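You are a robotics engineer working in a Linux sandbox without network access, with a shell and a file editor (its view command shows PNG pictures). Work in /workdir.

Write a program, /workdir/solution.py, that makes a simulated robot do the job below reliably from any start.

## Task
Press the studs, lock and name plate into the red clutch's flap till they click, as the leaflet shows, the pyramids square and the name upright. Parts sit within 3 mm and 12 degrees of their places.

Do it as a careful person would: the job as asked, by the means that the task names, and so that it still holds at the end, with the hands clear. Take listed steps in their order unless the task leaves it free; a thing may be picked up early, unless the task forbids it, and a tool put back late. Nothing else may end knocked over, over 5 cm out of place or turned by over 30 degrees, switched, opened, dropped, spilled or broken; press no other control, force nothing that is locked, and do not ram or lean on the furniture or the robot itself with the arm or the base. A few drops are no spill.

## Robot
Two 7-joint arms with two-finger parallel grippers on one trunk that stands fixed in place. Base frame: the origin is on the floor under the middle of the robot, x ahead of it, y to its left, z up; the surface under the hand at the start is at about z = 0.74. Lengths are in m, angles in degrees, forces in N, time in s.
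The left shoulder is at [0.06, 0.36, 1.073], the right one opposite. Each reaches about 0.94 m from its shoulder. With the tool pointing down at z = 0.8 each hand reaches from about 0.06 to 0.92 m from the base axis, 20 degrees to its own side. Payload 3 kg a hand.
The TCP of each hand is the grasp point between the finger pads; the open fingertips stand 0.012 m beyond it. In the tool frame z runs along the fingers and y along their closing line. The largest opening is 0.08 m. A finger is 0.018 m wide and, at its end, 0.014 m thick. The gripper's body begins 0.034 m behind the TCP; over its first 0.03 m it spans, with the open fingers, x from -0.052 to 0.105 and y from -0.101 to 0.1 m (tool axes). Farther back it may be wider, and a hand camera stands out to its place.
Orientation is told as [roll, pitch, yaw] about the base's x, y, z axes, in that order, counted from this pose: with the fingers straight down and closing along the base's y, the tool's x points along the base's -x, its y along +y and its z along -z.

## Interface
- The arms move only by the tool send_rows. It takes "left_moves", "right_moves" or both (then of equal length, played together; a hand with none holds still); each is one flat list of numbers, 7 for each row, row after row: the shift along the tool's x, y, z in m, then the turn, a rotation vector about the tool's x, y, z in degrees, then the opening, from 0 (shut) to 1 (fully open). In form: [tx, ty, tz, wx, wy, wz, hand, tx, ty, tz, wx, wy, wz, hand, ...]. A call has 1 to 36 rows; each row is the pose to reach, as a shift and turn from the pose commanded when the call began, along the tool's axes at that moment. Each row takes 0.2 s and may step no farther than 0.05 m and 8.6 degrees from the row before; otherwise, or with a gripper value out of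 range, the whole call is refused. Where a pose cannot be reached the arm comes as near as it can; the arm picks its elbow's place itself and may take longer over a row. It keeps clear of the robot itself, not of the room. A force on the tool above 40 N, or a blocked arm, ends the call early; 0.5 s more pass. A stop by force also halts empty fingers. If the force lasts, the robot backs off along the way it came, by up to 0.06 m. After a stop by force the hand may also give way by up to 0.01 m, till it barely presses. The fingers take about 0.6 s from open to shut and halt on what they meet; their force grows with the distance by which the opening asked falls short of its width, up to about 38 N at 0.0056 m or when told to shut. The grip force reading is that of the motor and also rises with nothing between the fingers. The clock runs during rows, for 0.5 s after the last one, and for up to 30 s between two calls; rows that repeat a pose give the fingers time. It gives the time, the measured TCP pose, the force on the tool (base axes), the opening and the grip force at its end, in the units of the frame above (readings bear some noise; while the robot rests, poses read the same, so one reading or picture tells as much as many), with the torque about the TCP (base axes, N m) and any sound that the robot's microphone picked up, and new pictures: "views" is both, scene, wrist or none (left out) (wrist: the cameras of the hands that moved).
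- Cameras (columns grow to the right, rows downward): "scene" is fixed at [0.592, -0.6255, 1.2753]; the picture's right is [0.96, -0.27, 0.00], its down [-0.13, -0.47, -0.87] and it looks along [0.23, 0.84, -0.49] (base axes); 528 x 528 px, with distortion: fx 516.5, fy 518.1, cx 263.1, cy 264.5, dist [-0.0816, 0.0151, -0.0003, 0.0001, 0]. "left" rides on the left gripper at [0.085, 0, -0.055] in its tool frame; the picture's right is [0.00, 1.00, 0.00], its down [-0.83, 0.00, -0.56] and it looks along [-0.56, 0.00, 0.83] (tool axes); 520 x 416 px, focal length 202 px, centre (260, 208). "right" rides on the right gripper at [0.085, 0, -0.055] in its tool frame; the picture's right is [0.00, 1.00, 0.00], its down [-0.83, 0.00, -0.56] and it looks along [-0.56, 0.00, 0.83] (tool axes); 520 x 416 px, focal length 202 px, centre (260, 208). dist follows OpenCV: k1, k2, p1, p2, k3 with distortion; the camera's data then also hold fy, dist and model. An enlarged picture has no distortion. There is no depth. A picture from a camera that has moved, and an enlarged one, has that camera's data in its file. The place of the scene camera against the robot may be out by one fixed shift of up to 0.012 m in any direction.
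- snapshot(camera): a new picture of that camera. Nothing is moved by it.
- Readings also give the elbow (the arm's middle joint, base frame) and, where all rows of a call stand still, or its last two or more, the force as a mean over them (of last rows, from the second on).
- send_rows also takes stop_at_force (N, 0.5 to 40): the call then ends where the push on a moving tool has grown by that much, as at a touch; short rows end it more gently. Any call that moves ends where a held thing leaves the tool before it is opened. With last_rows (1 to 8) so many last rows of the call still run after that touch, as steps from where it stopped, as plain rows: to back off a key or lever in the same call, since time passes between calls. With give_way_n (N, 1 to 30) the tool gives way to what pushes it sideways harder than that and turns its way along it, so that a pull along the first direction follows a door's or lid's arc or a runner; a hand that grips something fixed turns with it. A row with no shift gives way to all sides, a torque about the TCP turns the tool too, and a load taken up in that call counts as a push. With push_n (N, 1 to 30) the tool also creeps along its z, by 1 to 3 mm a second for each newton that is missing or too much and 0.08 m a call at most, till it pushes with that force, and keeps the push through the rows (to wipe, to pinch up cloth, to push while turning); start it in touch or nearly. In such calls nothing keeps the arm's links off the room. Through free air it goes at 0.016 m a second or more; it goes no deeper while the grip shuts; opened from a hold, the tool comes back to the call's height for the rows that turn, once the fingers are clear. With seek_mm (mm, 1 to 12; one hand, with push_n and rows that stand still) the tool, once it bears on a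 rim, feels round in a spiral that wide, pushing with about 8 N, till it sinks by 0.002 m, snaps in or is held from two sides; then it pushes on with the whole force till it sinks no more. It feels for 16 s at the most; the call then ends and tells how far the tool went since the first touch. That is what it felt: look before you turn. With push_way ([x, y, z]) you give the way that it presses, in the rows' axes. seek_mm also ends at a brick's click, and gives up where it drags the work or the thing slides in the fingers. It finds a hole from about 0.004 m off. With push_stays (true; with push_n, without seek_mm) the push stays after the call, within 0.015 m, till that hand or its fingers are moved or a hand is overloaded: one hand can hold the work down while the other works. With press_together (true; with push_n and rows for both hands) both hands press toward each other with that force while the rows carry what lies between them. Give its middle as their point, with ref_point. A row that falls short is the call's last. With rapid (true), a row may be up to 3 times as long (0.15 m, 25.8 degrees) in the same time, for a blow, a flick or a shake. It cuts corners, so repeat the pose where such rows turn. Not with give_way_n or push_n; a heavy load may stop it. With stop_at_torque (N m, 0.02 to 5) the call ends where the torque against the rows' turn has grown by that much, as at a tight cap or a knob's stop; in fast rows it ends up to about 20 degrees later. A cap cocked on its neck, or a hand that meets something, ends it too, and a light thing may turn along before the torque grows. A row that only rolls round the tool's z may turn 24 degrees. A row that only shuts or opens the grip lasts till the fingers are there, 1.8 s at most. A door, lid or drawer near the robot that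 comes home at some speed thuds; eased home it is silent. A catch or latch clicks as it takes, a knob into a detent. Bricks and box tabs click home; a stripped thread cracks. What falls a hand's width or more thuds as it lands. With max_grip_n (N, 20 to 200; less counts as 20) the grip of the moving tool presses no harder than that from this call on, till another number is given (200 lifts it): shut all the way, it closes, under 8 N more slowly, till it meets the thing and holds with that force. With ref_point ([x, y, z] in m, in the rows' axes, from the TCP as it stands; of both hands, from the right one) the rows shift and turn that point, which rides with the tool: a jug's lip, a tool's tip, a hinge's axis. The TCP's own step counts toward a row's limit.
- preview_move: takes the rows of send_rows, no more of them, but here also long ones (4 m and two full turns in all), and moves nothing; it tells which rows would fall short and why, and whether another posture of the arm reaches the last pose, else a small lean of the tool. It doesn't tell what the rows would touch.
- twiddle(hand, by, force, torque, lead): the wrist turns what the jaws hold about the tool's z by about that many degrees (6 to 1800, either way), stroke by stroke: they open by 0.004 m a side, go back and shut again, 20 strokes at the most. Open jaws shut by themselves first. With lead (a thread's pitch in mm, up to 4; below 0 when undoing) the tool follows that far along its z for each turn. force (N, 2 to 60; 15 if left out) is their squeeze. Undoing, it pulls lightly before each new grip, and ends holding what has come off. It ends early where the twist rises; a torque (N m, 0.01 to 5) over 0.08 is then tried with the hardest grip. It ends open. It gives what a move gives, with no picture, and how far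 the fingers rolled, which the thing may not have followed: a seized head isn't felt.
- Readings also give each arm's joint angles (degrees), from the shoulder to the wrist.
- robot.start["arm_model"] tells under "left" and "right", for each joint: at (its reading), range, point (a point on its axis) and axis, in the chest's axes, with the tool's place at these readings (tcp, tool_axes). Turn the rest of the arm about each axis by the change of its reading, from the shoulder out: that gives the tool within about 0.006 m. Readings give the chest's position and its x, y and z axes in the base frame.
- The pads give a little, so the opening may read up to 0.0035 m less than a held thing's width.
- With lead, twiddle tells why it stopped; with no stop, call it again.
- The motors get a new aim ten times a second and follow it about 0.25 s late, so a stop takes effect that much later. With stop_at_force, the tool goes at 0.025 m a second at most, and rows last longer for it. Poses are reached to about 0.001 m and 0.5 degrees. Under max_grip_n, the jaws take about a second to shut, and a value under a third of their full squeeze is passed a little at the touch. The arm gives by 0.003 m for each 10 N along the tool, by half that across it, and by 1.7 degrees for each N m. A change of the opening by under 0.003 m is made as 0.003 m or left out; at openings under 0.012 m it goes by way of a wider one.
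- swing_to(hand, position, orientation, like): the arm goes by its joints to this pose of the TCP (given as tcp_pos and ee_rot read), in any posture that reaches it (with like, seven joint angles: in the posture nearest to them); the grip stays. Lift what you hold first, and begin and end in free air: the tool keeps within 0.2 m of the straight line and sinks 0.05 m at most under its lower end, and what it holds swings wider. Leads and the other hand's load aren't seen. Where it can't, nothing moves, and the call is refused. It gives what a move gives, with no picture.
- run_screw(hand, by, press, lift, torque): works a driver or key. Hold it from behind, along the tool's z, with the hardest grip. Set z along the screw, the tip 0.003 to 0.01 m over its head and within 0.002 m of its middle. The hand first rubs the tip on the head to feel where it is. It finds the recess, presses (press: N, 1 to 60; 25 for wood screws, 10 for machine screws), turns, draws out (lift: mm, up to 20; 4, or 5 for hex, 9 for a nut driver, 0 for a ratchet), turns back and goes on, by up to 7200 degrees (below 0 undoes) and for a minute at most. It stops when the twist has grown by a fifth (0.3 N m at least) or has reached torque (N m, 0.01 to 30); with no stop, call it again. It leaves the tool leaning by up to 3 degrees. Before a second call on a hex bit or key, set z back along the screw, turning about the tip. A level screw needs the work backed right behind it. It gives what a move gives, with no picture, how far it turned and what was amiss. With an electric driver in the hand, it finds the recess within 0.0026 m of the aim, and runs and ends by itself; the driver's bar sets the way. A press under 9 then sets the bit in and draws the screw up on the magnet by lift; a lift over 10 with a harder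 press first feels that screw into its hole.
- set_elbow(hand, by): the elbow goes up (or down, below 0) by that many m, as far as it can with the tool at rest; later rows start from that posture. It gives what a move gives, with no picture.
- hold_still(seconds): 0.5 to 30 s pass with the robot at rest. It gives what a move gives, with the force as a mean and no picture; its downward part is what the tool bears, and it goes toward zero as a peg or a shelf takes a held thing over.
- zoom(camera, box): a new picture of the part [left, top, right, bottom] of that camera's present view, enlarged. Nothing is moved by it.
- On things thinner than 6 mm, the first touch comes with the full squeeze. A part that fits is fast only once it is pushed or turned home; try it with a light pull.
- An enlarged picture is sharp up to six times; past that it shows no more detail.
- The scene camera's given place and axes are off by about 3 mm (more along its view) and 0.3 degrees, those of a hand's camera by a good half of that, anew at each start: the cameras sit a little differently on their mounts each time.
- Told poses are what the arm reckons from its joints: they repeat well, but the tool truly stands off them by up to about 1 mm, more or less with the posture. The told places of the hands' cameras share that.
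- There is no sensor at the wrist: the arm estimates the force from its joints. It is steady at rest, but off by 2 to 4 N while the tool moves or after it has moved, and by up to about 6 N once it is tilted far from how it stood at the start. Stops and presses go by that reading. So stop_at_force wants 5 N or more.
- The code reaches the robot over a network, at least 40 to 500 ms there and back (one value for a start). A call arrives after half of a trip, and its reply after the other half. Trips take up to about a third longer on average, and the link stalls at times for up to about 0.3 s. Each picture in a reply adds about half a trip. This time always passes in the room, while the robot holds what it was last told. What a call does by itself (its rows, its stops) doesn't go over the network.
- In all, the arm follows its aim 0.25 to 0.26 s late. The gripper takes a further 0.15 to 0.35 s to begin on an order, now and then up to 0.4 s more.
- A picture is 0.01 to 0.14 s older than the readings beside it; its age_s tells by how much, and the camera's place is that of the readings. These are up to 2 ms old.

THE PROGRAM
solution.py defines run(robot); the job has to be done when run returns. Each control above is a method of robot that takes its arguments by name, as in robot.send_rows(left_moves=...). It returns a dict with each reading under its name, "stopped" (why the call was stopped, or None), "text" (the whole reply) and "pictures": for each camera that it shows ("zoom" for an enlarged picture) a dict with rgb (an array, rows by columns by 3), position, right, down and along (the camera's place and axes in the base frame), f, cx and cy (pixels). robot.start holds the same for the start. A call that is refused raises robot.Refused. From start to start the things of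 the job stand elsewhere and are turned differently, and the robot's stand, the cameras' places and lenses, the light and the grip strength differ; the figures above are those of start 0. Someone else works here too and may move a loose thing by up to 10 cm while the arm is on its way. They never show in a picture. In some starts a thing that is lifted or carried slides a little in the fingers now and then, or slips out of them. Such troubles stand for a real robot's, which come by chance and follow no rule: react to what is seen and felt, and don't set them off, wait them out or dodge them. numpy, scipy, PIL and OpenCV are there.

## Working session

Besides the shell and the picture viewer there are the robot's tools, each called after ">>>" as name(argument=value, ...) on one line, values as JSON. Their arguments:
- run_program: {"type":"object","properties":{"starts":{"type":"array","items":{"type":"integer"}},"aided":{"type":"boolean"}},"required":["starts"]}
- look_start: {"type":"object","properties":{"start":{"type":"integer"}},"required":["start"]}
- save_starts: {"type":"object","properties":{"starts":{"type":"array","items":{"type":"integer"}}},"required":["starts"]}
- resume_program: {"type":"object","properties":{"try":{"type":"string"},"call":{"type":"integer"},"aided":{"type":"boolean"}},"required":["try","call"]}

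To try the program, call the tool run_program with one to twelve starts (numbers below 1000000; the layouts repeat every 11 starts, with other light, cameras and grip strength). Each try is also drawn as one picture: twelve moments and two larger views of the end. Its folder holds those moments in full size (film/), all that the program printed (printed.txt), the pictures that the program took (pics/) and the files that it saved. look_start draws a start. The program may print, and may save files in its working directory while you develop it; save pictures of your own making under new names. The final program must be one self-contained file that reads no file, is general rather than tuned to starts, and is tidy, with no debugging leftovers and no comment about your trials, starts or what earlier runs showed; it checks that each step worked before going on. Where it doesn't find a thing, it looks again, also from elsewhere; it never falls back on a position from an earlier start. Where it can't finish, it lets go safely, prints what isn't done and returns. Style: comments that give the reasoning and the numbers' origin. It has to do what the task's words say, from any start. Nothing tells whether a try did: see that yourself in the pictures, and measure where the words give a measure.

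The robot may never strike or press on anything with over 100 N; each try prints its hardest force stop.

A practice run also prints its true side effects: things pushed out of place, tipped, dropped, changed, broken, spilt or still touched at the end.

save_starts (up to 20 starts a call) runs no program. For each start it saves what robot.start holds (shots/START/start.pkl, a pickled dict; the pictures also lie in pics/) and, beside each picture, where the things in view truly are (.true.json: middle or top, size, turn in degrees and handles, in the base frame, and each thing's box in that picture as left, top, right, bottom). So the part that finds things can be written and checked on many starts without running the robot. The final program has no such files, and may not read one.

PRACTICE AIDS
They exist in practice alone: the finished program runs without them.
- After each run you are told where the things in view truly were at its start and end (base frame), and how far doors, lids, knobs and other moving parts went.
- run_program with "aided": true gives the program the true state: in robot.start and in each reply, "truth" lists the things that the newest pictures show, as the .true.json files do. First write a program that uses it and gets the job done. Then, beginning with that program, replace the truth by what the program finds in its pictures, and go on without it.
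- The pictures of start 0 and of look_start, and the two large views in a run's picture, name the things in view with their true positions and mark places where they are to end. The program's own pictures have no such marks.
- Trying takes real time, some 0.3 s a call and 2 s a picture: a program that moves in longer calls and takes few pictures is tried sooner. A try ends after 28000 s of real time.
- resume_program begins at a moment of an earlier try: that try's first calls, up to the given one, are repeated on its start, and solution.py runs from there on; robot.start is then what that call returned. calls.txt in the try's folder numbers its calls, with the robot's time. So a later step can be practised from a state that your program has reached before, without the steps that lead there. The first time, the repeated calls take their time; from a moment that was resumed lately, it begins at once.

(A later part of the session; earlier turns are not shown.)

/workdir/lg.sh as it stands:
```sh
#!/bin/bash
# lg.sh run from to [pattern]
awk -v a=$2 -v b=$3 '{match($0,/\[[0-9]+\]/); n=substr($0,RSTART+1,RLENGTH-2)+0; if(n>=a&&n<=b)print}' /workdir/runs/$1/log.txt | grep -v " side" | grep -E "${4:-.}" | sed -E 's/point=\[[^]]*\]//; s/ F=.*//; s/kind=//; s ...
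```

```bash
cd /workdir; for s in 1003 1007 1009; do echo == $s; ls runs/032_start$s/pics/*.png | xargs -n1 basename | tr '\n' ' ' | cut -c1-1500; echo; done; cat runs/032_start1003/pics/$(ls runs/032_start1003/pics | grep json | tail -1); W=240 ./lg.sh 033_start1007 60 220 | grep -v "search\|top \|flap " | head -40
```

```text
== 1003
000_left.png 000_right.png 000_scene.png 003_left.png 006_right.png 007_zoom.png 008_zoom.png 012_zoom.png 025_zoom.png 029_zoom.png 033_zoom.png 040_zoom.png 049_zoom.png 055_zoom.png 065_zoom.png 071_zoom.png 081_zoom.png 092_zoom.png 096_right.png 098_zoom.png 100_zoom.png 102_zoom.png 104_zoom.png 107_zoom.png 120_left.png 122_zoom.png 124_zoom.png 126_zoom.png 128_zoom.png 131_zoom.png 141_left.png 143_zoom.png 145_zoom.png 147_zoom.png 150_zoom.png 153_zoom.png 163_left.png 165_left.png 167_zoom.png 169_zoom.png 171_zoom.png 174_zoom.png 177_zoom.png 180_zoom.png 182_left.png 184_left.png 186_left.png 188_left.png 192_right.png 195_left.png 198_right.png 200_zoom.png 

== 1007
000_left.png 000_right.png 000_scene.png 003_left.png 006_right.png 007_zoom.png 008_zoom.png 011_zoom.png 025_zoom.png 029_zoom.png 033_zoom.png 040_zoom.png 049_zoom.png 059_zoom.png 061_left.png 063_zoom.png 066_zoom.png 068_zoom.png 070_zoom.png 078_left.png 080_zoom.png 083_zoom.png 085_zoom.png 087_zoom.png 090_zoom.png 101_left.png 103_zoom.png 105_zoom.png 107_zoom.png 110_zoom.png 113_zoom.png 123_left.png 125_zoom.png 128_zoom.png 130_zoom.png 132_zoom.png 135_zoom.png 140_zoom.png 148_zoom.png 154_zoom.png 163_zoom.png 169_zoom.png 176_zoom.png 183_zoom.png 192_zoom.png 202_zoom.png 205_right.png 207_zoom.png 209_zoom.png 212_zoom.png 214_zoom.png 217_zoom.png 229_left.png 231_zoom.png 233_zoom.png 235_zoom.png 237_zoom.png 240_zoom.png 249_left.png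 251_zoom.png 254_zoom.png 256_zoom.png 258_zoom.png 260_zoom.png 267_zoom.png 269_left.png 271_zoom.png 273_zoom.png 275_zoom.png 277_zoom.png 280_zoom.png 286_zoom.png 288_left.png 290_zoom.png 292_zoom.png 294_zoom.png 296_zoom.png 302_left.png 304_zoom.png 306_zoom.png 308_zoom.png 310_zoom.png 312_zoom.png 319_zoom.png 321_left.png 323_zoom.png 325_zoom.png 327_zoom.png 329_zoom.png 332_zoom.png 338_zoom.png 340_left.png 342_zoom.png 344_zoom.png 346_zoom.png 348_zoom.png 354_left.png 356_zoom.png 358_zoom.png 360_zoom.png 362_zoom.png 364_zoom.png 371_zoom.png 373_left.png 375_zoom.png 377_zoom.png 379_zoom.png 381_zoom.png 383_zoom.png 390_zoom.png 392_left.png 394_zoom.png 396_zoom.png 398_zoom.png 400_zoom.png 4

== 1009
000_left.png 000_right.png 000_scene.png 003_left.png 006_right.png 007_zoom.png 008_zoom.png 011_zoom.png 025_zoom.png 029_zoom.png 033_zoom.png 039_zoom.png 048_zoom.png 054_zoom.png 063_zoom.png 069_zoom.png 079_zoom.png 085_zoom.png 094_zoom.png 105_zoom.png 108_right.png 111_zoom.png 113_zoom.png 115_zoom.png 117_zoom.png 120_zoom.png 127_zoom.png 132_right.png 134_zoom.png 136_zoom.png 138_zoom.png 140_zoom.png 143_zoom.png 148_zoom.png 152_right.png 154_zoom.png 156_zoom.png 158_zoom.png 160_zoom.png 167_right.png 169_zoom.png 171_zoom.png 173_zoom.png 176_zoom.png 

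{"position": [0.8214, -0.0863, 0.9389], "right": [-0.0021, -1.0, -0.0002], "down": [-1.0, 0.0021, 0.0032], "along": [-0.0032, 0.0002, -1.0], "f": 758.3, "cx": 258.1, "cy": 277.6, "age_s": 0.126}[60] 106.7 press moved=[-0.2 0.1 -3.6] click=True
[62] 109.6 LEG name plate hand=right out=15.14 grip=[-0.2 0. 16.2] off=26.0 play=8.0 tilt=26.0 give=0 to=[-31. 0.] cost=10.86
[65] 116.3 take name plate part=[ 851.6 -152.8 764.5]/-0.4 was=[ 850.8 -152.4 764.5]/-0.4 fit=2.8 TRUE-part=[-0.6 -0.2 -0.5] yaw -90.0 tilt 0
[68] 120.3 gripped name plate part=[ 851.6 -152.8 764.5]/-0.4 opening=50.7 width=52.0 TRUE-part=[-0.6 -0.2 -0.5] yaw -90.0 tilt 0
 [70] 124.7 ['stopped in row 9 (right hand): the held thing left the tool; the commanded pose is now the measured one']
[70] 124.7 trouble what=the part slipped out of the right hand
[86] 147.3 lying name plate part=[800.1 -4.4 758.1]/-1.2 tilt=40.92 fit=2.23 TRUE-part=[-0.5 -0.5 -0.8] yaw -91.0 tilt 38
[86] 147.3 LEG name plate hand=right out=118.35 grip=[ 6. 4.5 12. ] off=16.22 play=8.0 tilt=-10.0 give=0 to=None cost=21.11
[88] 171.4 take name plate part=[799.9 -5.7 758.1]/-0.9 was=[800.1 -4.4 758.1]/-1.2 fit=1.67 TRUE-part=[-0.2 0.7 -0.8] yaw -91.0 tilt 38
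[91] 175.3 gripped name plate part=[800. -5. 757.5]/-0.9 opening=4.0 width=17.2 TRUE-part=[ 1.6 -1. 3.8] yaw -92.0 tilt 101
[95] 183.8 laid at=[ 0.6 0.4 -0.3] stopped=True
[108] 201.5 lying name plate part=[586.9 124.7 749.5]/63.2 tilt=90.17 fit=1.31 TRUE-part=[-1.1 -0.1 -1.5] yaw -27.0 tilt 90
[108] 201.5 LEG name plate hand=left out=89.91 grip=[ 5.4 -0.5 8.4] off=52.0 play=8.0 tilt=-32.0 give=0 to=None cost=10.24
[110] 220.4 take name plate part=[586.1 124.5 749.5]/63.2 was=[586.9 124.7 749.5]/63.2 fit=1.25 TRUE-part=[-0.3 0. -1.5] yaw -27.0 tilt 90
[111] 223.5 trouble what=the fingers met something on the way to the name plate
[124] 239.9 lying name plate part=[586.6 124.8 748.9]/63.0 tilt=89.57 fit=1.52 TRUE-part=[-0.8 -0.2 -0.9] yaw -27.0 tilt 90
[124] 239.9 LEG name plate hand=left out=84.91 grip=[5.9 0.3 8.4] off=52.0 play=8.0 tilt=-32.0 give=0 to=None cost=9.85
[126] 258.6 take name plate part=[586.1 124.5 748.9]/63.1 was=[586.6 124.8 748.9]/63.0 fit=1.27 TRUE-part=[-0.3 0.1 -0.9] yaw -27.0 tilt 90
[127] 261.5 trouble what=the fingers met something on the way to the name plate
[139] 276.0 lying name plate part=[586.7 124.8 748.9]/-117.5 tilt=89.86 fit=1.46 TRUE-part=[-1. -0.2 -0.9] yaw -27.0 tilt 90
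[142] 295.5 drag at=[-0.2 -0.2 -1. ] shift=[23.5 -8.6 0. ] hand=left off=0.0
[144] 298.4 dragged at=[23.9 -8. -0. ] stopped=False
[155] 310.5 lying name plate part=[603.2 119.2 749.9]/-118.5 tilt=89.5 fit=1.43 TRUE-part=[-0.4 -0.7 -1.9] yaw -28.0 tilt 90
[155] 310.5 LEG name plate hand=left out=84.62 grip=[-5.6 -0. 7.5] off=41.0 play=8.0 tilt=-6.0 give=0 to=None cost=3.05
[157] 329.4 take name plate part=[602.5 119.6 749.9]/-118.5 was=[603.2 119.2 749.9]/-118.5 fit=1.38 TRUE-part=[ 0.3 -1. -1.9] yaw -28.0 tilt 90
[160] 333.6 gripped name plate part=[602.5 119.6 749.9]/-118.5 opening=51.2 width=52.2 TRUE-part=[-0.7 0. -1.9] yaw -28.0 tilt 90
[163] 341.1 laid at=[ 0.5 -0. 1.4] stopped=True
[171] 349.9 untwist hand=left q=[42.3, 19.1, -34.6, 133.5, -128.6, -7.2, -37.9]
[177] 361.8 lying name plate part=[585.1 123.1 745.2]/46.3 tilt=40.46 fit=2.44 TRUE-part=[-0.3 -0.3 0.2] yaw -44.0 tilt 38
[177] 361.8 LEG name plate hand=left out=249.81 grip=[ 2.3 0. 11.4] off=32.0 play=8.0 tilt=52.0 give=0 to=None cost=4.45
[179] 383.3 take name plate part=[584.6 122.5 745.2]/46.4 was=[585.1 123.1 745.2]/46.3 fit=2.43 TRUE-part=[0.1 0.3 0.2] yaw -44.0 tilt 38
[182] 387.6 gripped name plate part=[585.1 122.9 744.9]/46.4 opening=51.0 width=52.2 TRUE-part=[-0.3 -0.2 0.5] yaw -44.0 tilt 38
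[185] 398.6 laid at=[ 0.4 -0.1 0.1] stopped=True
[193] 407.2 untwist hand=left q=[43.2, 19.7, -35.5, 132.7, -130.0, -8.1, -36.5]
[199] 418.8 lying name plate part=[586.8 124.4 745. ]/-132.4 tilt=40.28 fit=2.41 TRUE-part=[-0. -0.7 0.4] yaw 138.0 tilt 38
[199] 418.8 LEG name plate hand=left out=252.81 grip=[ 1.4 0. 15.9] off=20.29 play=8.0 tilt=20.0 give=0 to=[31. 0.] cost=8.73
[201] 440.0 take name plate part=[586.6 123.7 745. ]/-132.7 was=[586.8 124.4 745. ]/-132.4 fit=2.66 TRUE-part=[0.1 0.1 0.4] yaw 138.0 tilt 38
[204] 444.3 gripped name plate part=[587. 124. 744.7]/-132.7 opening=50.8 width=52.0 TRUE-part=[-0.2 -0.3 0.7] yaw 138.0 tilt 38
[207] 453.5 give name plate part=[823.7 123. 820.7]/-0.0 flap=[794.2 122.5 790.9]/-0.0 holes=7 held=[-6.7 -0. 14.8] TRUE-part=[0.3 0. 0.3] yaw -90.0 tilt 2 TRUE-flap=[ 0.8 -0.5 -0.9] yaw -90.0
[209] 457.4 touch at=[ 0.2 -0.3 0.6] stopped=True
```

```bash
cd /workdir && wc -l p[1-9]_*.py && cat p1_kit.py && cat p2_vision.py
```

```text
  246 p1_kit.py
  395 p2_vision.py
  157 p3_arm.py
  185 p4_plan.py
  435 p5_job.py
 1418 total
"""Press the studs, the lock and the name plate into the flap of the red clutch.

The board lies at the edge of the arms' reach, so the hands work leaning forward, turned half
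round: that puts each hand camera on the far side, looking almost straight down on the work.
A part that gets lost is searched for, turned upright on the table if need be, and fitted.
Units are m, degrees and N, in the base frame unless told otherwise.
"""
import itertools
from dataclasses import dataclass
from functools import cache

import cv2
import numpy as np
from scipy.ndimage import map_coordinates
from scipy.optimize import least_squares, minimize
from scipy.spatial import ConvexHull
from scipy.spatial.transform import Rotation

# --------------------------------------------------------------------------------- geometry

MM = 0.001
ROOM = 1.2 * MM     # the least clearance of a planned pose: about the arm's error
UP = np.array([0.0, 0.0, 1.0])


class Trouble(Exception):
    """A step did not work out."""


def turn(axis, degrees):
    return Rotation.from_euler(axis, degrees, degrees=True).as_matrix()


def spin(vector):
    return Rotation.from_rotvec(vector, degrees=True).as_matrix()


def spin_of(R):
    return Rotation.from_matrix(R).as_rotvec(degrees=True)


def wrap(degrees, period=360.0):
    return (degrees + period / 2) % period - period / 2


def toward(heading):
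    return np.array([np.cos(np.radians(heading)), np.sin(np.radians(heading)), 0])


def bearing(vector):
    return np.degrees(np.arctan2(vector[1], vector[0]))


def angle(a, b):
    """Between two unit vectors."""
    return np.degrees(np.arccos(np.clip(a @ b, -1, 1)))


def apart(a, b):
    """Distance in plan."""
    return np.hypot(a[0] - b[0], a[1] - b[1])


def grid(*axes):
    return np.array(list(itertools.product(*axes)), float)


def slab(half_x, half_y, radius, z, count=16):
    """Points round a level rectangle with rounded corners (a circle, if they meet). From mm."""
    a = (np.arange(count) + 0.5) * 2 * np.pi / count
    x = np.sign(np.cos(a)) * (half_x - radius) + radius * np.cos(a)
    y = np.sign(np.sin(a)) * (half_y - radius) + radius * np.sin(a)
    return np.column_stack([x, y, np.full(count, z)]) * MM


def ring(radius, z, count=16):
    return slab(radius, radius, radius, z, count)


@dataclass(eq=False)
class Pose:
    p: np.ndarray
    R: np.ndarray

    def __call__(self, points):
        return np.asarray(points, float) @ self.R.T + self.p

    def __mul__(self, other):
        return Pose(self(other.p), self.R @ other.R)

    def inverse(self):
        return Pose(-self.R.T @ self.p, self.R.T)

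    def moved(self, shift):
        return Pose(self.p + shift, self.R)

    @property
    def yaw(self):
        return bearing(self.R[:, 1]) - 90


def level(point, yaw=0.0):
    return Pose(np.array(point, float), turn("z", yaw))


class Solid:
    """The convex hull of some rings of points. Its edges are cut into pieces of 1.5 mm, each
    with its middle, its length as a vector, and the normals of the two faces that meet there."""

    def __init__(self, *rings):
        hull = ConvexHull(np.vstack(rings))
        self.points, self.faces, self.planes = hull.points, hull.simplices, hull.equations
        self.normals, pieces = hull.equations[:, :3], []
        for face, neighbours in enumerate(hull.neighbors):
            for corner, other in enumerate(neighbours):
                if face < other and angle(self.normals[face], self.normals[other]) > 1:
                    a, b = self.points[np.delete(self.faces[face], corner)]
                    count = int(np.ceil(np.linalg.norm(b - a) / (1.5 * MM)))
                    step = (b - a) / count
                    pieces += [(a + step * (k + 0.5), step, *self.normals[[face, other]]) for k in range(count)]
        self.middles, self.lengths, self.one_side, self.other_side = np.array(pieces).transpose(1, 0, 2)

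    def shown(self, eye):
        """The pieces that make an outline or a crease of over 30 degrees, seen from this way.
        A crease next to a face seen edge-on would only count the outline twice."""
        one, other = self.one_side @ eye, self.other_side @ eye
        crease = ((self.one_side * self.other_side).sum(1) < 0.87) & (np.minimum(one, other) > 0.2)
        return np.flatnonzero(((one > 0) != (other > 0)) | crease)

    def hides(self, points, eye):
        """Whether the line from each point toward the eye runs through the solid."""
        rate = self.normals @ eye + 1e-9
        meets = -(points @ self.normals.T + self.planes[:, 3]) / rate
        return meets[:, rate > 0].min(1) > np.maximum(meets[:, rate < 0].max(1), 0.2 * MM)


@dataclass(eq=False)
class Block:
    """Something in the way: a rounded rectangle at the height of its top, and all below it."""
    top: Pose
    half: tuple
    corner: float = 0.0

    def beside(self, points):
        outside = np.abs(self.top.inverse()(points)[..., :2]) - self.half + self.corner
        return np.maximum(np.linalg.norm(np.maximum(outside, 0), axis=-1) - self.corner, 0)

    def above(self, points):
        return np.maximum(points[..., 2] - self.top.p[2], 0)


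def clearance(points, blocks):
    """The least distance from the blocks. Heights are known by touch and so about three times
    better than places in plan: a gap above a block counts that much more."""
    return min(np.hypot(block.beside(points), 3 * block.above(points)).min() for block in blocks)


def shortfall(points, blocks, room):
    """How far the points have to rise to be so far from the blocks, as `clearance` counts."""
    return max(np.where(block.beside(points) < room, block.top.p[2] + ROOM / 3 - points[..., 2], 0).max()
               for block in blocks).clip(0)


def buried(points, blocks):
    return np.any([block.beside(points) + block.above(points) == 0 for block in blocks], axis=0)


# ---------------------------------------------------------------------------------- the kit
# Sizes are measured from close pictures. A part's frame has its origin in the middle of its
# underside, z up, y along its length and x toward the top of the lettering. The flap's frame
# lies on the flap, in the middle of the holes, with x toward the hinge.

PIN = 6 * MM              # length of the pins
SHOULDER = 5 * MM         # every part has upright sides this high, which is where it is gripped
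CORE = SHOULDER / 2 * UP  # the point between those sides
LYING = 7 * MM            # how high that point is, to within 5 mm, however a part lies
HOLE = 4.2 * MM           # width of the flap's holes
CLUTCH = (0.120, 0.200)   # the clutch in plan
FLAP_OVER_RAIL = 26.5 * MM
FLAP_OVER_TABLE = 51 * MM
TABLE = 0.74              # from the robot's description; only the first look relies on it

# What stands about, in the flap's frame: middle of the top, then half sizes, in mm.
BOARD = [(-9, 0, 0, 60, 100),                                                   # the clutch
         *[(x, y, -26.5, 15, 15) for x in (-63, 47) for y in (-94, 94)],        # its corner blocks
         (-23, 235, -26.5, 5, 85), (-23, -235, -26.5, 5, 85),                   # the near rails
         (57, 225, -26.5, 5, 62), (57, -232, -26.5, 5, 74),                     # the far rails
         (32, 0, -39, 120, 380), (0, 0, -51, 1000, 1000)]                       # mat and table


class Kind:
    def __init__(self, name, colour, half, corner, repeat, press, places, body, pins=(0,)):
        self.name, self.colour = name, colour
        self.half, self.corner = np.array(half) * MM, corner * MM       # its plan
        self.repeat = repeat        # the smallest turn after which it looks the same; 0 if round
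        self.press = press          # the force that snaps it home, with a margin
        self.places = np.array(places) * MM                             # where the leaflet has it
        self.pins = [Solid(np.vstack([ring(1.5, 0), ring(1.5, -4), ring(0.8, -6)]) + [0, y * MM, 0]) for y in pins]
        self.holes = [np.array([0, y * MM, 0]) for y in pins]
        self.solids = self.pins + body
        self.points = np.vstack([solid.points for solid in self.solids])
        self.height = self.points[:, 2].max()
        self.rest = np.degrees(np.arctan(PIN / (self.half[0] - 0.8 * MM)))   # its tilt on pin and rim


def square(half, z):
    return grid((-half, half), (-half, half), [z]) * MM


# The leaflet's steps 2 to 6, in its order. Studs snap at about 15 N, two pins at about 25 N.
CONE = Kind("cone stud", "black", (7, 7), 7, 0, 22, grid([0], (63.5, 0, -63.5), [0]),
            [Solid(ring(7, 0), ring(7, 5), ring(1.6, 13))])
NAME = Kind("name plate", "gold", (8, 26), 2, 360, 30, [(31, 0, 0)],
            [Solid(slab(8, 26, 2, 0), slab(8, 26, 2, 5))], pins=(-14, 14))
LOCK = Kind("turn lock", "gold", (12, 21), 5, 180, 30, [(-31, 0, 0)],
            [Solid(slab(12, 21, 5, 0), slab(12, 21, 5, 5)), Solid(slab(2.5, 10.5, 1, 8), slab(2.5, 10.5, 1, 17))],
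            pins=(-14, 14))
DOME = Kind("dome stud", "silver", (7.5, 7.5), 7.5, 0, 22, grid((31, -31), (47, -47), [0]),
            [Solid(ring(7.5, 0), *[ring(7.5 * np.cos(a), 5 + 6 * np.sin(a)) for a in np.linspace(0, 1.5, 7)])])
PYRAMID = Kind("pyramid stud", "gold", (7, 7), 0, 90, 22, grid((31, -31), (80, -80), [0]),
               [Solid(square(7, 0), square(7, 5), square(1.2, 11))])
STEPS = [CONE, NAME, LOCK, DOME, PYRAMID]
HOLES = np.array([place + hole for kind in STEPS for place in kind.places for hole in kind.holes])


@dataclass(eq=False)
class Part:
    kind: Kind
    pose: Pose
    stray: bool = False     # it lies about, and not in a known hole
    stuck: bool = False     # the fingers can't get at it
    home: bool = False

    @property
    def block(self):
        return Block(self.pose.moved((self.kind.height + MM) * UP), self.kind.half, self.kind.corner)


@dataclass(eq=False)
class Place:
    kind: Kind
    on_flap: Pose
    part: Part = None
    presses: int = 0


# ----------------------------------------------------------------------------------- seeing

# Edges of the fingers' camera side (tool frame, mm; y from the pad's face), measured in close
# pictures: finger, then the two ends as (y, z). The brighter side is on the right of each as
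# the picture shows it.
FINGER_EDGES = [(-1, (9.8, 9.1), (9.8, -4.8)), (1, (9.5, -4.8), (9.6, 9.4)),
                (-1, (14.8, -4.9), (14.8, 8.8)), (1, (14.5, 7.9), (14.6, -4.8)),
                (-1, (14.4, 9.8), (10.3, 9.9)), (1, (10.0, 10.1), (13.9, 10.2)),
                (-1, (8.0, -5.3), (1.0, -5.3)), (1, (0.8, -5.2), (7.8, -5.2))]
FINGER_SIDE = 8.8


def finger_blocks(opening):
    """Corners of boxes round the fingers' ends and shanks, in the tool's frame."""
    boxes = [((-9, 9), (0, 14.8), (-5.5, 11)), ((-10.5, 10.5), (8, 28), (-40, -5))]
    return [grid(*box) * [MM, side * MM, MM] + [0, side * opening / 2, 0] for side in (-1, 1) for box in boxes]


def climb(score, spans, counts):
    """The arguments within about +-spans that score best: a grid, then a simplex search."""
    spans = np.array(spans, float)
    best = max(grid(*[np.linspace(-1, 1, n) if n > 1 else [0] for n in counts]), key=lambda x: score(x * spans))
    simplex = best + np.vstack([np.zeros(len(spans)), np.diag(1.0 / np.array(counts))])
    found = minimize(lambda x: -score(x * spans), best, method="Nelder-Mead",
                     bounds=[(-1.6, 2.1)] * len(spans),
                     options={"initial_simplex": simplex, "xatol": 0.01, "fatol": np.inf})
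    return found.x * spans, -found.fun


def disc(width):
    return cv2.getStructuringElement(cv2.MORPH_ELLIPSE, (int(width) | 1,) * 2)


def blobs(mask):
    """The outlines of a mask's connected pieces."""
    return cv2.findContours(mask.astype(np.uint8), cv2.RETR_EXTERNAL, cv2.CHAIN_APPROX_NONE)[0]


class Picture:
    """A hand camera's picture, with the tool's pose and the camera's pose on the tool."""

    def __init__(self, shot, tool, mount, opening):
        self.rgb = cv2.GaussianBlur(shot["rgb"].astype(np.float32), (0, 0), 0.8)
        self.f, self.centre = shot["f"], np.array([shot["cx"], shot["cy"]])
        self.tool, self.camera, self.opening = tool, tool * mount, opening
        self.clear = np.ones(self.rgb.shape[:2], np.float32)    # 0 where the hand hides the scene
        body = grid((-0.03, 0.02), (-0.1, 0.1), (-0.036, -0.04))
        for block in finger_blocks(opening) + [body]:
            corners = self.project(tool(block)).round().astype(np.int32)
            cv2.fillConvexPoly(self.clear, cv2.convexHull(corners), 0)
        self.clear = cv2.erode(self.clear, disc(2 * MM * self.scale(tool.p)))

    def project(self, points):
        q = (points - self.camera.p) @ self.camera.R
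        return self.centre + self.f * q[..., :2] / q[..., 2:]

    def scale(self, point):
        """Pixels a metre at a point."""
        return self.f / ((point - self.camera.p) @ self.camera.R[:, 2])

    def on_level(self, pixels, z):
        q = (np.asarray(pixels, float) - self.centre) / self.f
        rays = np.concatenate([q, np.ones_like(q[..., :1])], -1) @ self.camera.R.T
        return self.camera.p + rays * (z - self.camera.p[2]) / rays[..., 2:]

    @staticmethod
    def sample(image, pixels):
        return map_coordinates(image, [pixels[..., 1] - 0.5, pixels[..., 0] - 0.5], order=1)

    def shows(self, points):
        return self.sample(self.clear, self.project(np.atleast_2d(points))) > 0.99

    def mask(self, colour):
        """Ratios of the channels, which hold in any light. The leather has over three times more
        red than green. Gold has a third as much blue as green, even where it mirrors the mat or
        the leather, and the wooden rails have two thirds; where gold mirrors a lamp it is paler,
        but far brighter and yellower than wood. Black is darker than any shadow, but for its
        highlights, which unlike a shadow on the mat have no colour."""
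        r, g, b = self.rgb.transpose(2, 0, 1) + 4
        most, least = self.rgb.max(2) + 4, self.rgb.min(2) + 4
        usual = np.median(most)
        glare = (g > 2 * usual) & (r > g) & (g / b > 1.25 * (r / g) ** 2)
        found = {"red": r > 2.2 * g,
                 "gold": (g > 2.1 * b) & (r > g) & (r < 1.9 * g) & (g > 0.3 * usual) | glare,
                 "golden": (g > 1.9 * b) | glare,
                 "black": (most < 0.5 * usual) & (least > 0.84 * most) | (most < 0.2 * usual),
                 "silver": (least > 0.75 * most) & (least > 0.8 * usual)}[colour]
        return (found & (self.clear > 0)).astype(np.uint8)


def camera_shift(picture):
    """How far the camera sits from its told place on the tool, from its view of the fingers.
    The jaws' opening is the yardstick for the distance."""
    grey = np.sqrt(picture.rgb.mean(2))
    edges = np.array([np.linspace([FINGER_SIDE, side * a[0], a[1]], [FINGER_SIDE, side * b[0], b[1]], 12)
                      * MM + [0, side * picture.opening / 2, 0] for side, a, b in FINGER_EDGES])
< truncated lines 350-371 >
... + 90 * (a > b), 180))
    return best


def find_holes(picture, z):
    """Pixels of the dark round spots of a hole's size that have leather all round them."""
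    red = picture.rgb[..., 0]
    width = HOLE * picture.scale(np.array([*picture.tool.p[:2], z]))
    leather = cv2.morphologyEx(red, cv2.MORPH_CLOSE, np.ones((int(2.2 * width) | 1,) * 2))
    around, found = picture.mask("red").astype(np.float32), []
    for blob in blobs(red < 0.55 * leather):
        moments = cv2.moments(blob)
        if moments["m00"] < 4:
            continue
        pixel = np.array([moments["m10"], moments["m01"]]) / moments["m00"] + 0.5
        point = picture.on_level(pixel, z)
        reach = np.linalg.norm(picture.on_level(blob[:, 0] + 0.5, z) - point, axis=1)
        if (0.3 * HOLE < reach.mean() < 0.65 * HOLE and reach.std() < 0.15 * reach.mean()
                and picture.sample(around, picture.project(point + ring(3.5, 0))).mean() > 0.8):
            found.append(pixel)
    return np.array(found).reshape(-1, 2)


def fit_flap(picture, guess, leeway):
    """The flap's pose from the holes in view, and the indices of those holes.

    The holes are 28 mm or more apart, so each seen hole is tried as each hole near it and the
    shift that explains the most wins. What few holes leave open stays as guessed."""
    pixels = find_holes(picture, guess.p[2])
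    if not len(pixels):
        return guess, []
    offsets = picture.on_level(pixels, guess.p[2])[:, None] - guess(HOLES)[None]
    shifts = [s for s in offsets.reshape(-1, 3) if np.linalg.norm(s) < leeway]
    if not shifts:
        return guess, []

    def misses(shift):
        return np.linalg.norm(offsets - shift, axis=2)

    shift = min(shifts, key=lambda s: np.minimum(misses(s).min(1), 9 * MM).sum() + 0.1 * np.linalg.norm(s))
    index, good = misses(shift).argmin(1), misses(shift).min(1) < 9 * MM

    def posed(x):
        return level(guess.p + x[:3] * MM, guess.yaw + x[3])

    def errors(x):
        seen = picture.project(posed(x)(HOLES[index[good]])) - pixels[good]
        return np.r_[seen.ravel() / picture.scale(guess.p) / MM, 0.05 * x[2], 0.1 * x[3]]

    x = least_squares(errors, np.r_[shift / MM, 0], loss="soft_l1", f_scale=0.5).x
    return posed(x), list(index[good])


GRAIN = 0.3 * MM    # a Sight's pixel
SLACK = 24          # grains by which a Sight lets a part lie off its middle
PRESENT = 0.27      # a part that is there fits by 0.4 to 3; an empty spot by less than 0.1

# A polished face shows the part's own colour only if it mirrors the room, and not the table.
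# For each colour: its mask; the least upward part of a mirrored ray that brings the colour out;
# how surely the colour is due outside the part, on the other faces and on those; and the weight
# of colour against edges.
LOOKS = {"black": ("black", -1.0, (0, 0.6, 0.6), 0.1),
         "gold": ("golden", -0.3, (0, 0.6, 1.0), 0.1),
         "silver": ("silver", 0.3, (0, 0.03, 0.3), 0.05)}


class Sight:
    """A picture's small square round a part, which tells how well a pose of the part fits it."""

    def __init__(self, picture, kind, point, blocks=()):
        self.picture, self.kind = picture, kind
        self.size = int(2.6 * max(kind.half[1], 12 * MM) / GRAIN) + 2 * SLACK
        self.step = picture.scale(point) * GRAIN
        self.corner = picture.project(point) - self.step * self.size / 2
        pixels = self.corner + self.step * np.moveaxis(np.mgrid[:self.size, :self.size][::-1], 0, -1)
        seen = picture.sample(picture.clear, pixels)
        if blocks:
            rays = np.array([picture.on_level(pixels, point[2] + rise * MM) for rise in range(4, 46, 3)])
            seen *= ~buried(rays, blocks).any(0)
        colour, self.mirrored, due, weight = LOOKS[kind.colour]
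        self.due = np.float32(due)
        coloured = picture.sample(picture.mask(colour).astype(np.float32), pixels)
        if kind is NAME:    # close the lettering
            coloured = cv2.morphologyEx(coloured, cv2.MORPH_CLOSE, disc(2.5 * MM / GRAIN))
        # How much of an edge runs through each grain, for eight directions of its normal. Faint
        # edges count nearly as much as strong ones; specks and flat colour count against.
        tone = np.dstack([picture.sample(np.log(picture.rgb[..., k] + 8), pixels) for k in range(3)])
        down, right = np.gradient(cv2.GaussianBlur(tone, (0, 0), 1), axis=(0, 1))
        steps = np.array([np.linalg.norm(right * np.cos(a) + down * np.sin(a), axis=2)
                          for a in np.arange(8, dtype=np.float32) * np.pi / 8])
        steps /= steps + 0.06
        self.edges = (steps - 0.7 * np.roll(steps, 4, axis=0) - 0.2) * seen
        self.gains = [weight * coloured * seen, weight * (coloured - 1) * seen, 0.1 * (0.22 - steps.max(0)) * seen]
        self.rgb = np.exp(tone) - 8  # DEV

    def project(self, points):
        return (self.picture.project(points) - self.corner) / self.step

    def fill(self, image, points, value):
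        cv2.fillConvexPoly(image, cv2.convexHull((16 * self.project(points)).astype(np.int32)), value, shift=4)

    def areas(self, pose):
        """Images of where the colour may show, where it is due, and where the plain underside
        allows no edges: that is what tells a part on its head from an upright one."""
        faces, plain = np.zeros((2, self.size, self.size), np.uint8)
        ray = pose.p - self.picture.camera.p
        ray /= np.linalg.norm(ray)
        for solid in self.kind.solids:
            normals = solid.normals @ pose.R.T
            bright = (normals @ ray < 0) & (ray[2] - 2 * (normals @ ray) * normals[:, 2] > self.mirrored)
            self.fill(faces, pose(solid.points), 1)
            if bright.any():
                self.fill(faces, pose(solid.points[solid.faces[bright].ravel()]), 2)
        if ray @ pose.R[:, 2] > 0:
            self.fill(plain, pose(slab(*self.kind.half / MM - 1.5, max(self.kind.corner / MM - 1.5, 0), 0)), 1)
            for pin, hole in zip(self.kind.pins, self.kind.holes):
                self.fill(plain, pose(hole + (pin.points - hole) * [1.6, 1.6, 1.1]), 0)
        return np.float32(faces > 0), self.due[faces], np.float32(plain)

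    def lines(self, pose):
        """Direction, row, column and length of each piece of edge that the camera sees."""
        eye = pose.inverse()(self.picture.camera.p)
        eye /= np.linalg.norm(eye)
        ends = []
        for solid in self.kind.solids:
            pieces = solid.shown(eye)
            for other in self.kind.solids:
                if other is not solid:
                    pieces = pieces[~other.hides(solid.middles[pieces], eye)]
            ends.append([solid.middles[pieces], solid.middles[pieces] + solid.lengths[pieces]])
        middles, ahead = self.project(pose(np.hstack(ends)))
        along = (ahead - middles).T
        return (np.round(bearing(along) / 22.5) + 4) % 8, middles[:, 1], middles[:, 0], np.hypot(*along)

    def score(self, pose):
        *where, length = self.lines(pose)
        return (map_coordinates(self.edges, where, order=1) @ length
                + sum(np.vdot(gain, area) for gain, area in zip(self.gains, self.areas(pose))))

    def scores(self, pose, shifts):
        """The scores of a pose at many small shifts at once."""
        table = sum(cv2.matchTemplate(np.float32(gain), area[SLACK:-SLACK, SLACK:-SLACK], cv2.TM_CCORR)
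                    for gain, area in zip(self.gains, self.areas(pose)))
        *where, length = self.lines(pose)
        windows = np.lib.stride_tricks.sliding_window_view(self.edges, table.shape, (1, 2))
        way, row, column = np.round(where).astype(int)
        row, column = np.clip([row - SLACK, column - SLACK], 0, windows.shape[1] - 1)
        table += np.tensordot(np.float32(length), windows[way, row, column], 1)
        at = (self.project(pose.p + shifts) - self.project(pose.p)).round().astype(int).clip(-SLACK, SLACK)
        return table[at[:, 1] + SLACK, at[:, 0] + SLACK]


def fit_pose(sights, guesses, leeway, turns):
    """The pose that fits the sights best, and the fit for each grain of the part's outline.

    Each guess is tried at all shifts within the leeway along x, y and z. The best few that
    differ are then refined, turning by about so many degrees round the part's own axes."""
    shifts = grid(*[np.linspace(-most, most, 2 * round(most / (0.6 * MM)) + 1) for most in leeway])
    spans = np.r_[np.minimum(leeway, 0.7 * MM), turns]
    tried, seeds = [], []
    for guess in guesses:
        scores = sum(sight.scores(guess, shifts) for sight in sights)
        tried.append((scores.max(), guess.moved(shifts[scores.argmax()])))
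    for _, pose in sorted(tried, key=lambda pair: -pair[0]):
        if len(seeds) < 7 and all(angle(pose.R[:, 2], seed.R[:, 2]) > 22 for seed in seeds):
            seeds.append(pose)

    def refined(seed):
        def posed(free):
            x = np.zeros(6)
            x[spans > 0] = free
            return Pose(seed(CORE) + x[:3], seed.R @ spin(x[3:])) * Pose(-CORE, np.eye(3))

        free, score = climb(lambda free: sum(sight.score(posed(free)) for sight in sights),
                            spans[spans > 0], [1] * np.count_nonzero(spans))
        return posed(free), score / len(sights) / (8 * np.mean(sights[0].kind.half) / GRAIN)

    return max(map(refined, seeds), key=lambda pair: pair[1])


def fit_near(picture, kind, guess, leeway=4 * MM, yaw=10):
    """A part's pose at the guess's height and tilt, and its fit."""
    yaws = range(-yaw, yaw + 1, 5) if kind.repeat else [0]
    return fit_pose([Sight(picture, kind, guess(CORE))], [guess * level([0, 0, 0], a) for a in yaws],
                    (leeway, leeway, 0), (0, 0, 3 if kind.repeat else 0))


def fit_lying(pictures, kind, point, blocks):
    """A part's pose however it lies, from several sides, and its fit."""
    sights = [Sight(picture, kind, point, blocks) for picture in pictures]
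    guesses = [Pose(point, turn("yz", [tilt, yaw])) * Pose(-CORE, np.eye(3))
               for tilt in range(0, 181, 15) for yaw in range(0, 360, 12)]
    pose, fit = fit_pose(sights, guesses, [5 * MM] * 3, (8, 8, 8 if kind.repeat else 0))
    tilt = angle(pose.R[:, 2], UP)
    if tilt < 8:        # no part rests at a slight tilt
        pose = level(pose.p, pose.yaw)
    elif kind is DOME and abs(tilt - kind.rest) < 18:       # a dome shows its tilt poorly
        axis = np.cross(UP, pose.R[:, 2]) / np.sin(np.radians(tilt))
        pose = Pose(pose(CORE), spin(axis * (kind.rest - tilt)) @ pose.R) * Pose(-CORE, np.eye(3))
    if kind is NAME and not reads_upright(pictures[0], pose):
        pose = pose * level([0, 0, 0], 180)
    return pose, fit


def reads_upright(picture, pose):
    """Whether the name plate's lettering matches its pose better than the other way round."""
    x, y = np.meshgrid(np.linspace(4.2, -4.2, 24), np.linspace(23.8, -23.8, 144), indexing="ij")
    field = pose(np.stack([x * MM, y * MM, np.full(x.shape, SHOULDER)], -1))
    seen = -picture.sample(picture.rgb[..., 0], picture.project(field))
    text = cv2.putText(np.zeros((80, 480), np.uint8), "MORVESKO", (10, 65), cv2.FONT_HERSHEY_SIMPLEX, 2, 255, 7)
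    left, top, width, height = cv2.boundingRect(text)
    text = cv2.resize(text[top:top + height, left:left + width], x.shape[::-1]).astype(np.float32)
    text = cv2.GaussianBlur(text, (0, 0), 2.5)
    return ((seen - seen.mean()) * (text - text[::-1, ::-1])).sum() > 0


def find_parts(picture, z):
    """The upright parts whose undersides are at this height, told apart by colour and size."""
    found = []
    pixel = MM * picture.scale(picture.on_level(np.array(picture.clear.shape[::-1]) / 2, z))
    for colour in LOOKS:
        mask = cv2.morphologyEx(picture.mask(colour), cv2.MORPH_CLOSE, disc(2.5 * pixel))
        mask = cv2.drawContours(mask, blobs(mask), -1, 1, cv2.FILLED)
        for blob in blobs(cv2.morphologyEx(mask, cv2.MORPH_OPEN, disc(6 * pixel))):
            plan = picture.on_level(blob[:, 0] + 0.5, z + SHOULDER)[:, :2].astype(np.float32)
            middle, (a, b), slant = cv2.minAreaRect(plan)
            for kind in STEPS:
                sizes = np.sort([a, b]) - 2 * kind.half
                if kind.colour != colour or sizes.min() < -6 * MM or sizes.max() > 6 * MM:
                    continue
                yaw = wrap(slant + 90 * (a > b), min(kind.repeat, 180)) if kind.repeat else 0
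                pose, fit = fit_near(picture, kind, level([*middle, z], yaw), 5 * MM, 40 if kind is PYRAMID else 10)
                if kind is NAME and not reads_upright(picture, pose):
                    pose = level(pose.p, pose.yaw + 180)
                if fit > PRESENT and picture.shows(pose(kind.points)).all():
                    found.append(Part(kind, pose))
    return found


def unexplained(picture, kind, parts):
    """The mask of a kind's colour, without the known parts and a rim of 2 mm round them."""
    known = np.zeros(picture.clear.shape, np.uint8)
    for part in parts:
        if apart(part.pose.p, picture.camera.p) < 0.35:
            points = part.kind.points + 2 * MM * np.sign(part.kind.points - CORE)
            corners = picture.project(part.pose(points)).astype(np.int32)
            cv2.fillConvexPoly(known, cv2.convexHull(corners), 1)
    return picture.mask(kind.colour) * (1 - known)


def line_of_sight(picture, pixel):
    return picture.on_level(pixel, np.arange(TABLE + 0.08, TABLE - 0.02, -MM)[:, None])


def find_strays(picture, kind, parts, blocks):
    """Points where something of a kind's colour and size lies, other than the known parts."""
    pixel = MM * picture.scale(picture.on_level(np.array(picture.clear.shape[::-1]) / 2, TABLE))
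    mask, found = cv2.morphologyEx(unexplained(picture, kind, parts), cv2.MORPH_CLOSE, disc(2.5 * pixel)), []
    for blob in blobs(cv2.morphologyEx(mask, cv2.MORPH_OPEN, disc(5 * pixel))):
        ray = line_of_sight(picture, blob[:, 0].mean(0) + 0.5)
        point = ray[buried(ray - LYING * UP, blocks).argmax()]
        size = max(cv2.minAreaRect(blob)[1]) / picture.scale(point)
        if max(1.3 * HOLE, 0.4 * kind.half[1]) < size < 2 * np.linalg.norm(kind.half) + 12 * MM:
            found.append(point)
    return found


def triangulate(pictures, kind, point, parts, blocks):
    """Where on the first picture's line of sight to a point the others see the kind's colour,
    no lower than a part can lie on the table, the mat or the clutch."""
    ray = line_of_sight(pictures[0], pictures[0].project(point))
    ray = ray[~buried(ray - LYING * UP, [block for block in blocks if min(block.half) > 0.05])]
    balls = ray[:, None] + grid(*[(-4 * MM, 0, 4 * MM)] * 3)
    votes = sum(picture.sample(np.float32(unexplained(picture, kind, parts)), picture.project(balls)).mean(1)
                for picture in pictures[1:])
    return ray[votes >= 0.9 * votes.max()].mean(0) if votes.any() else point
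```

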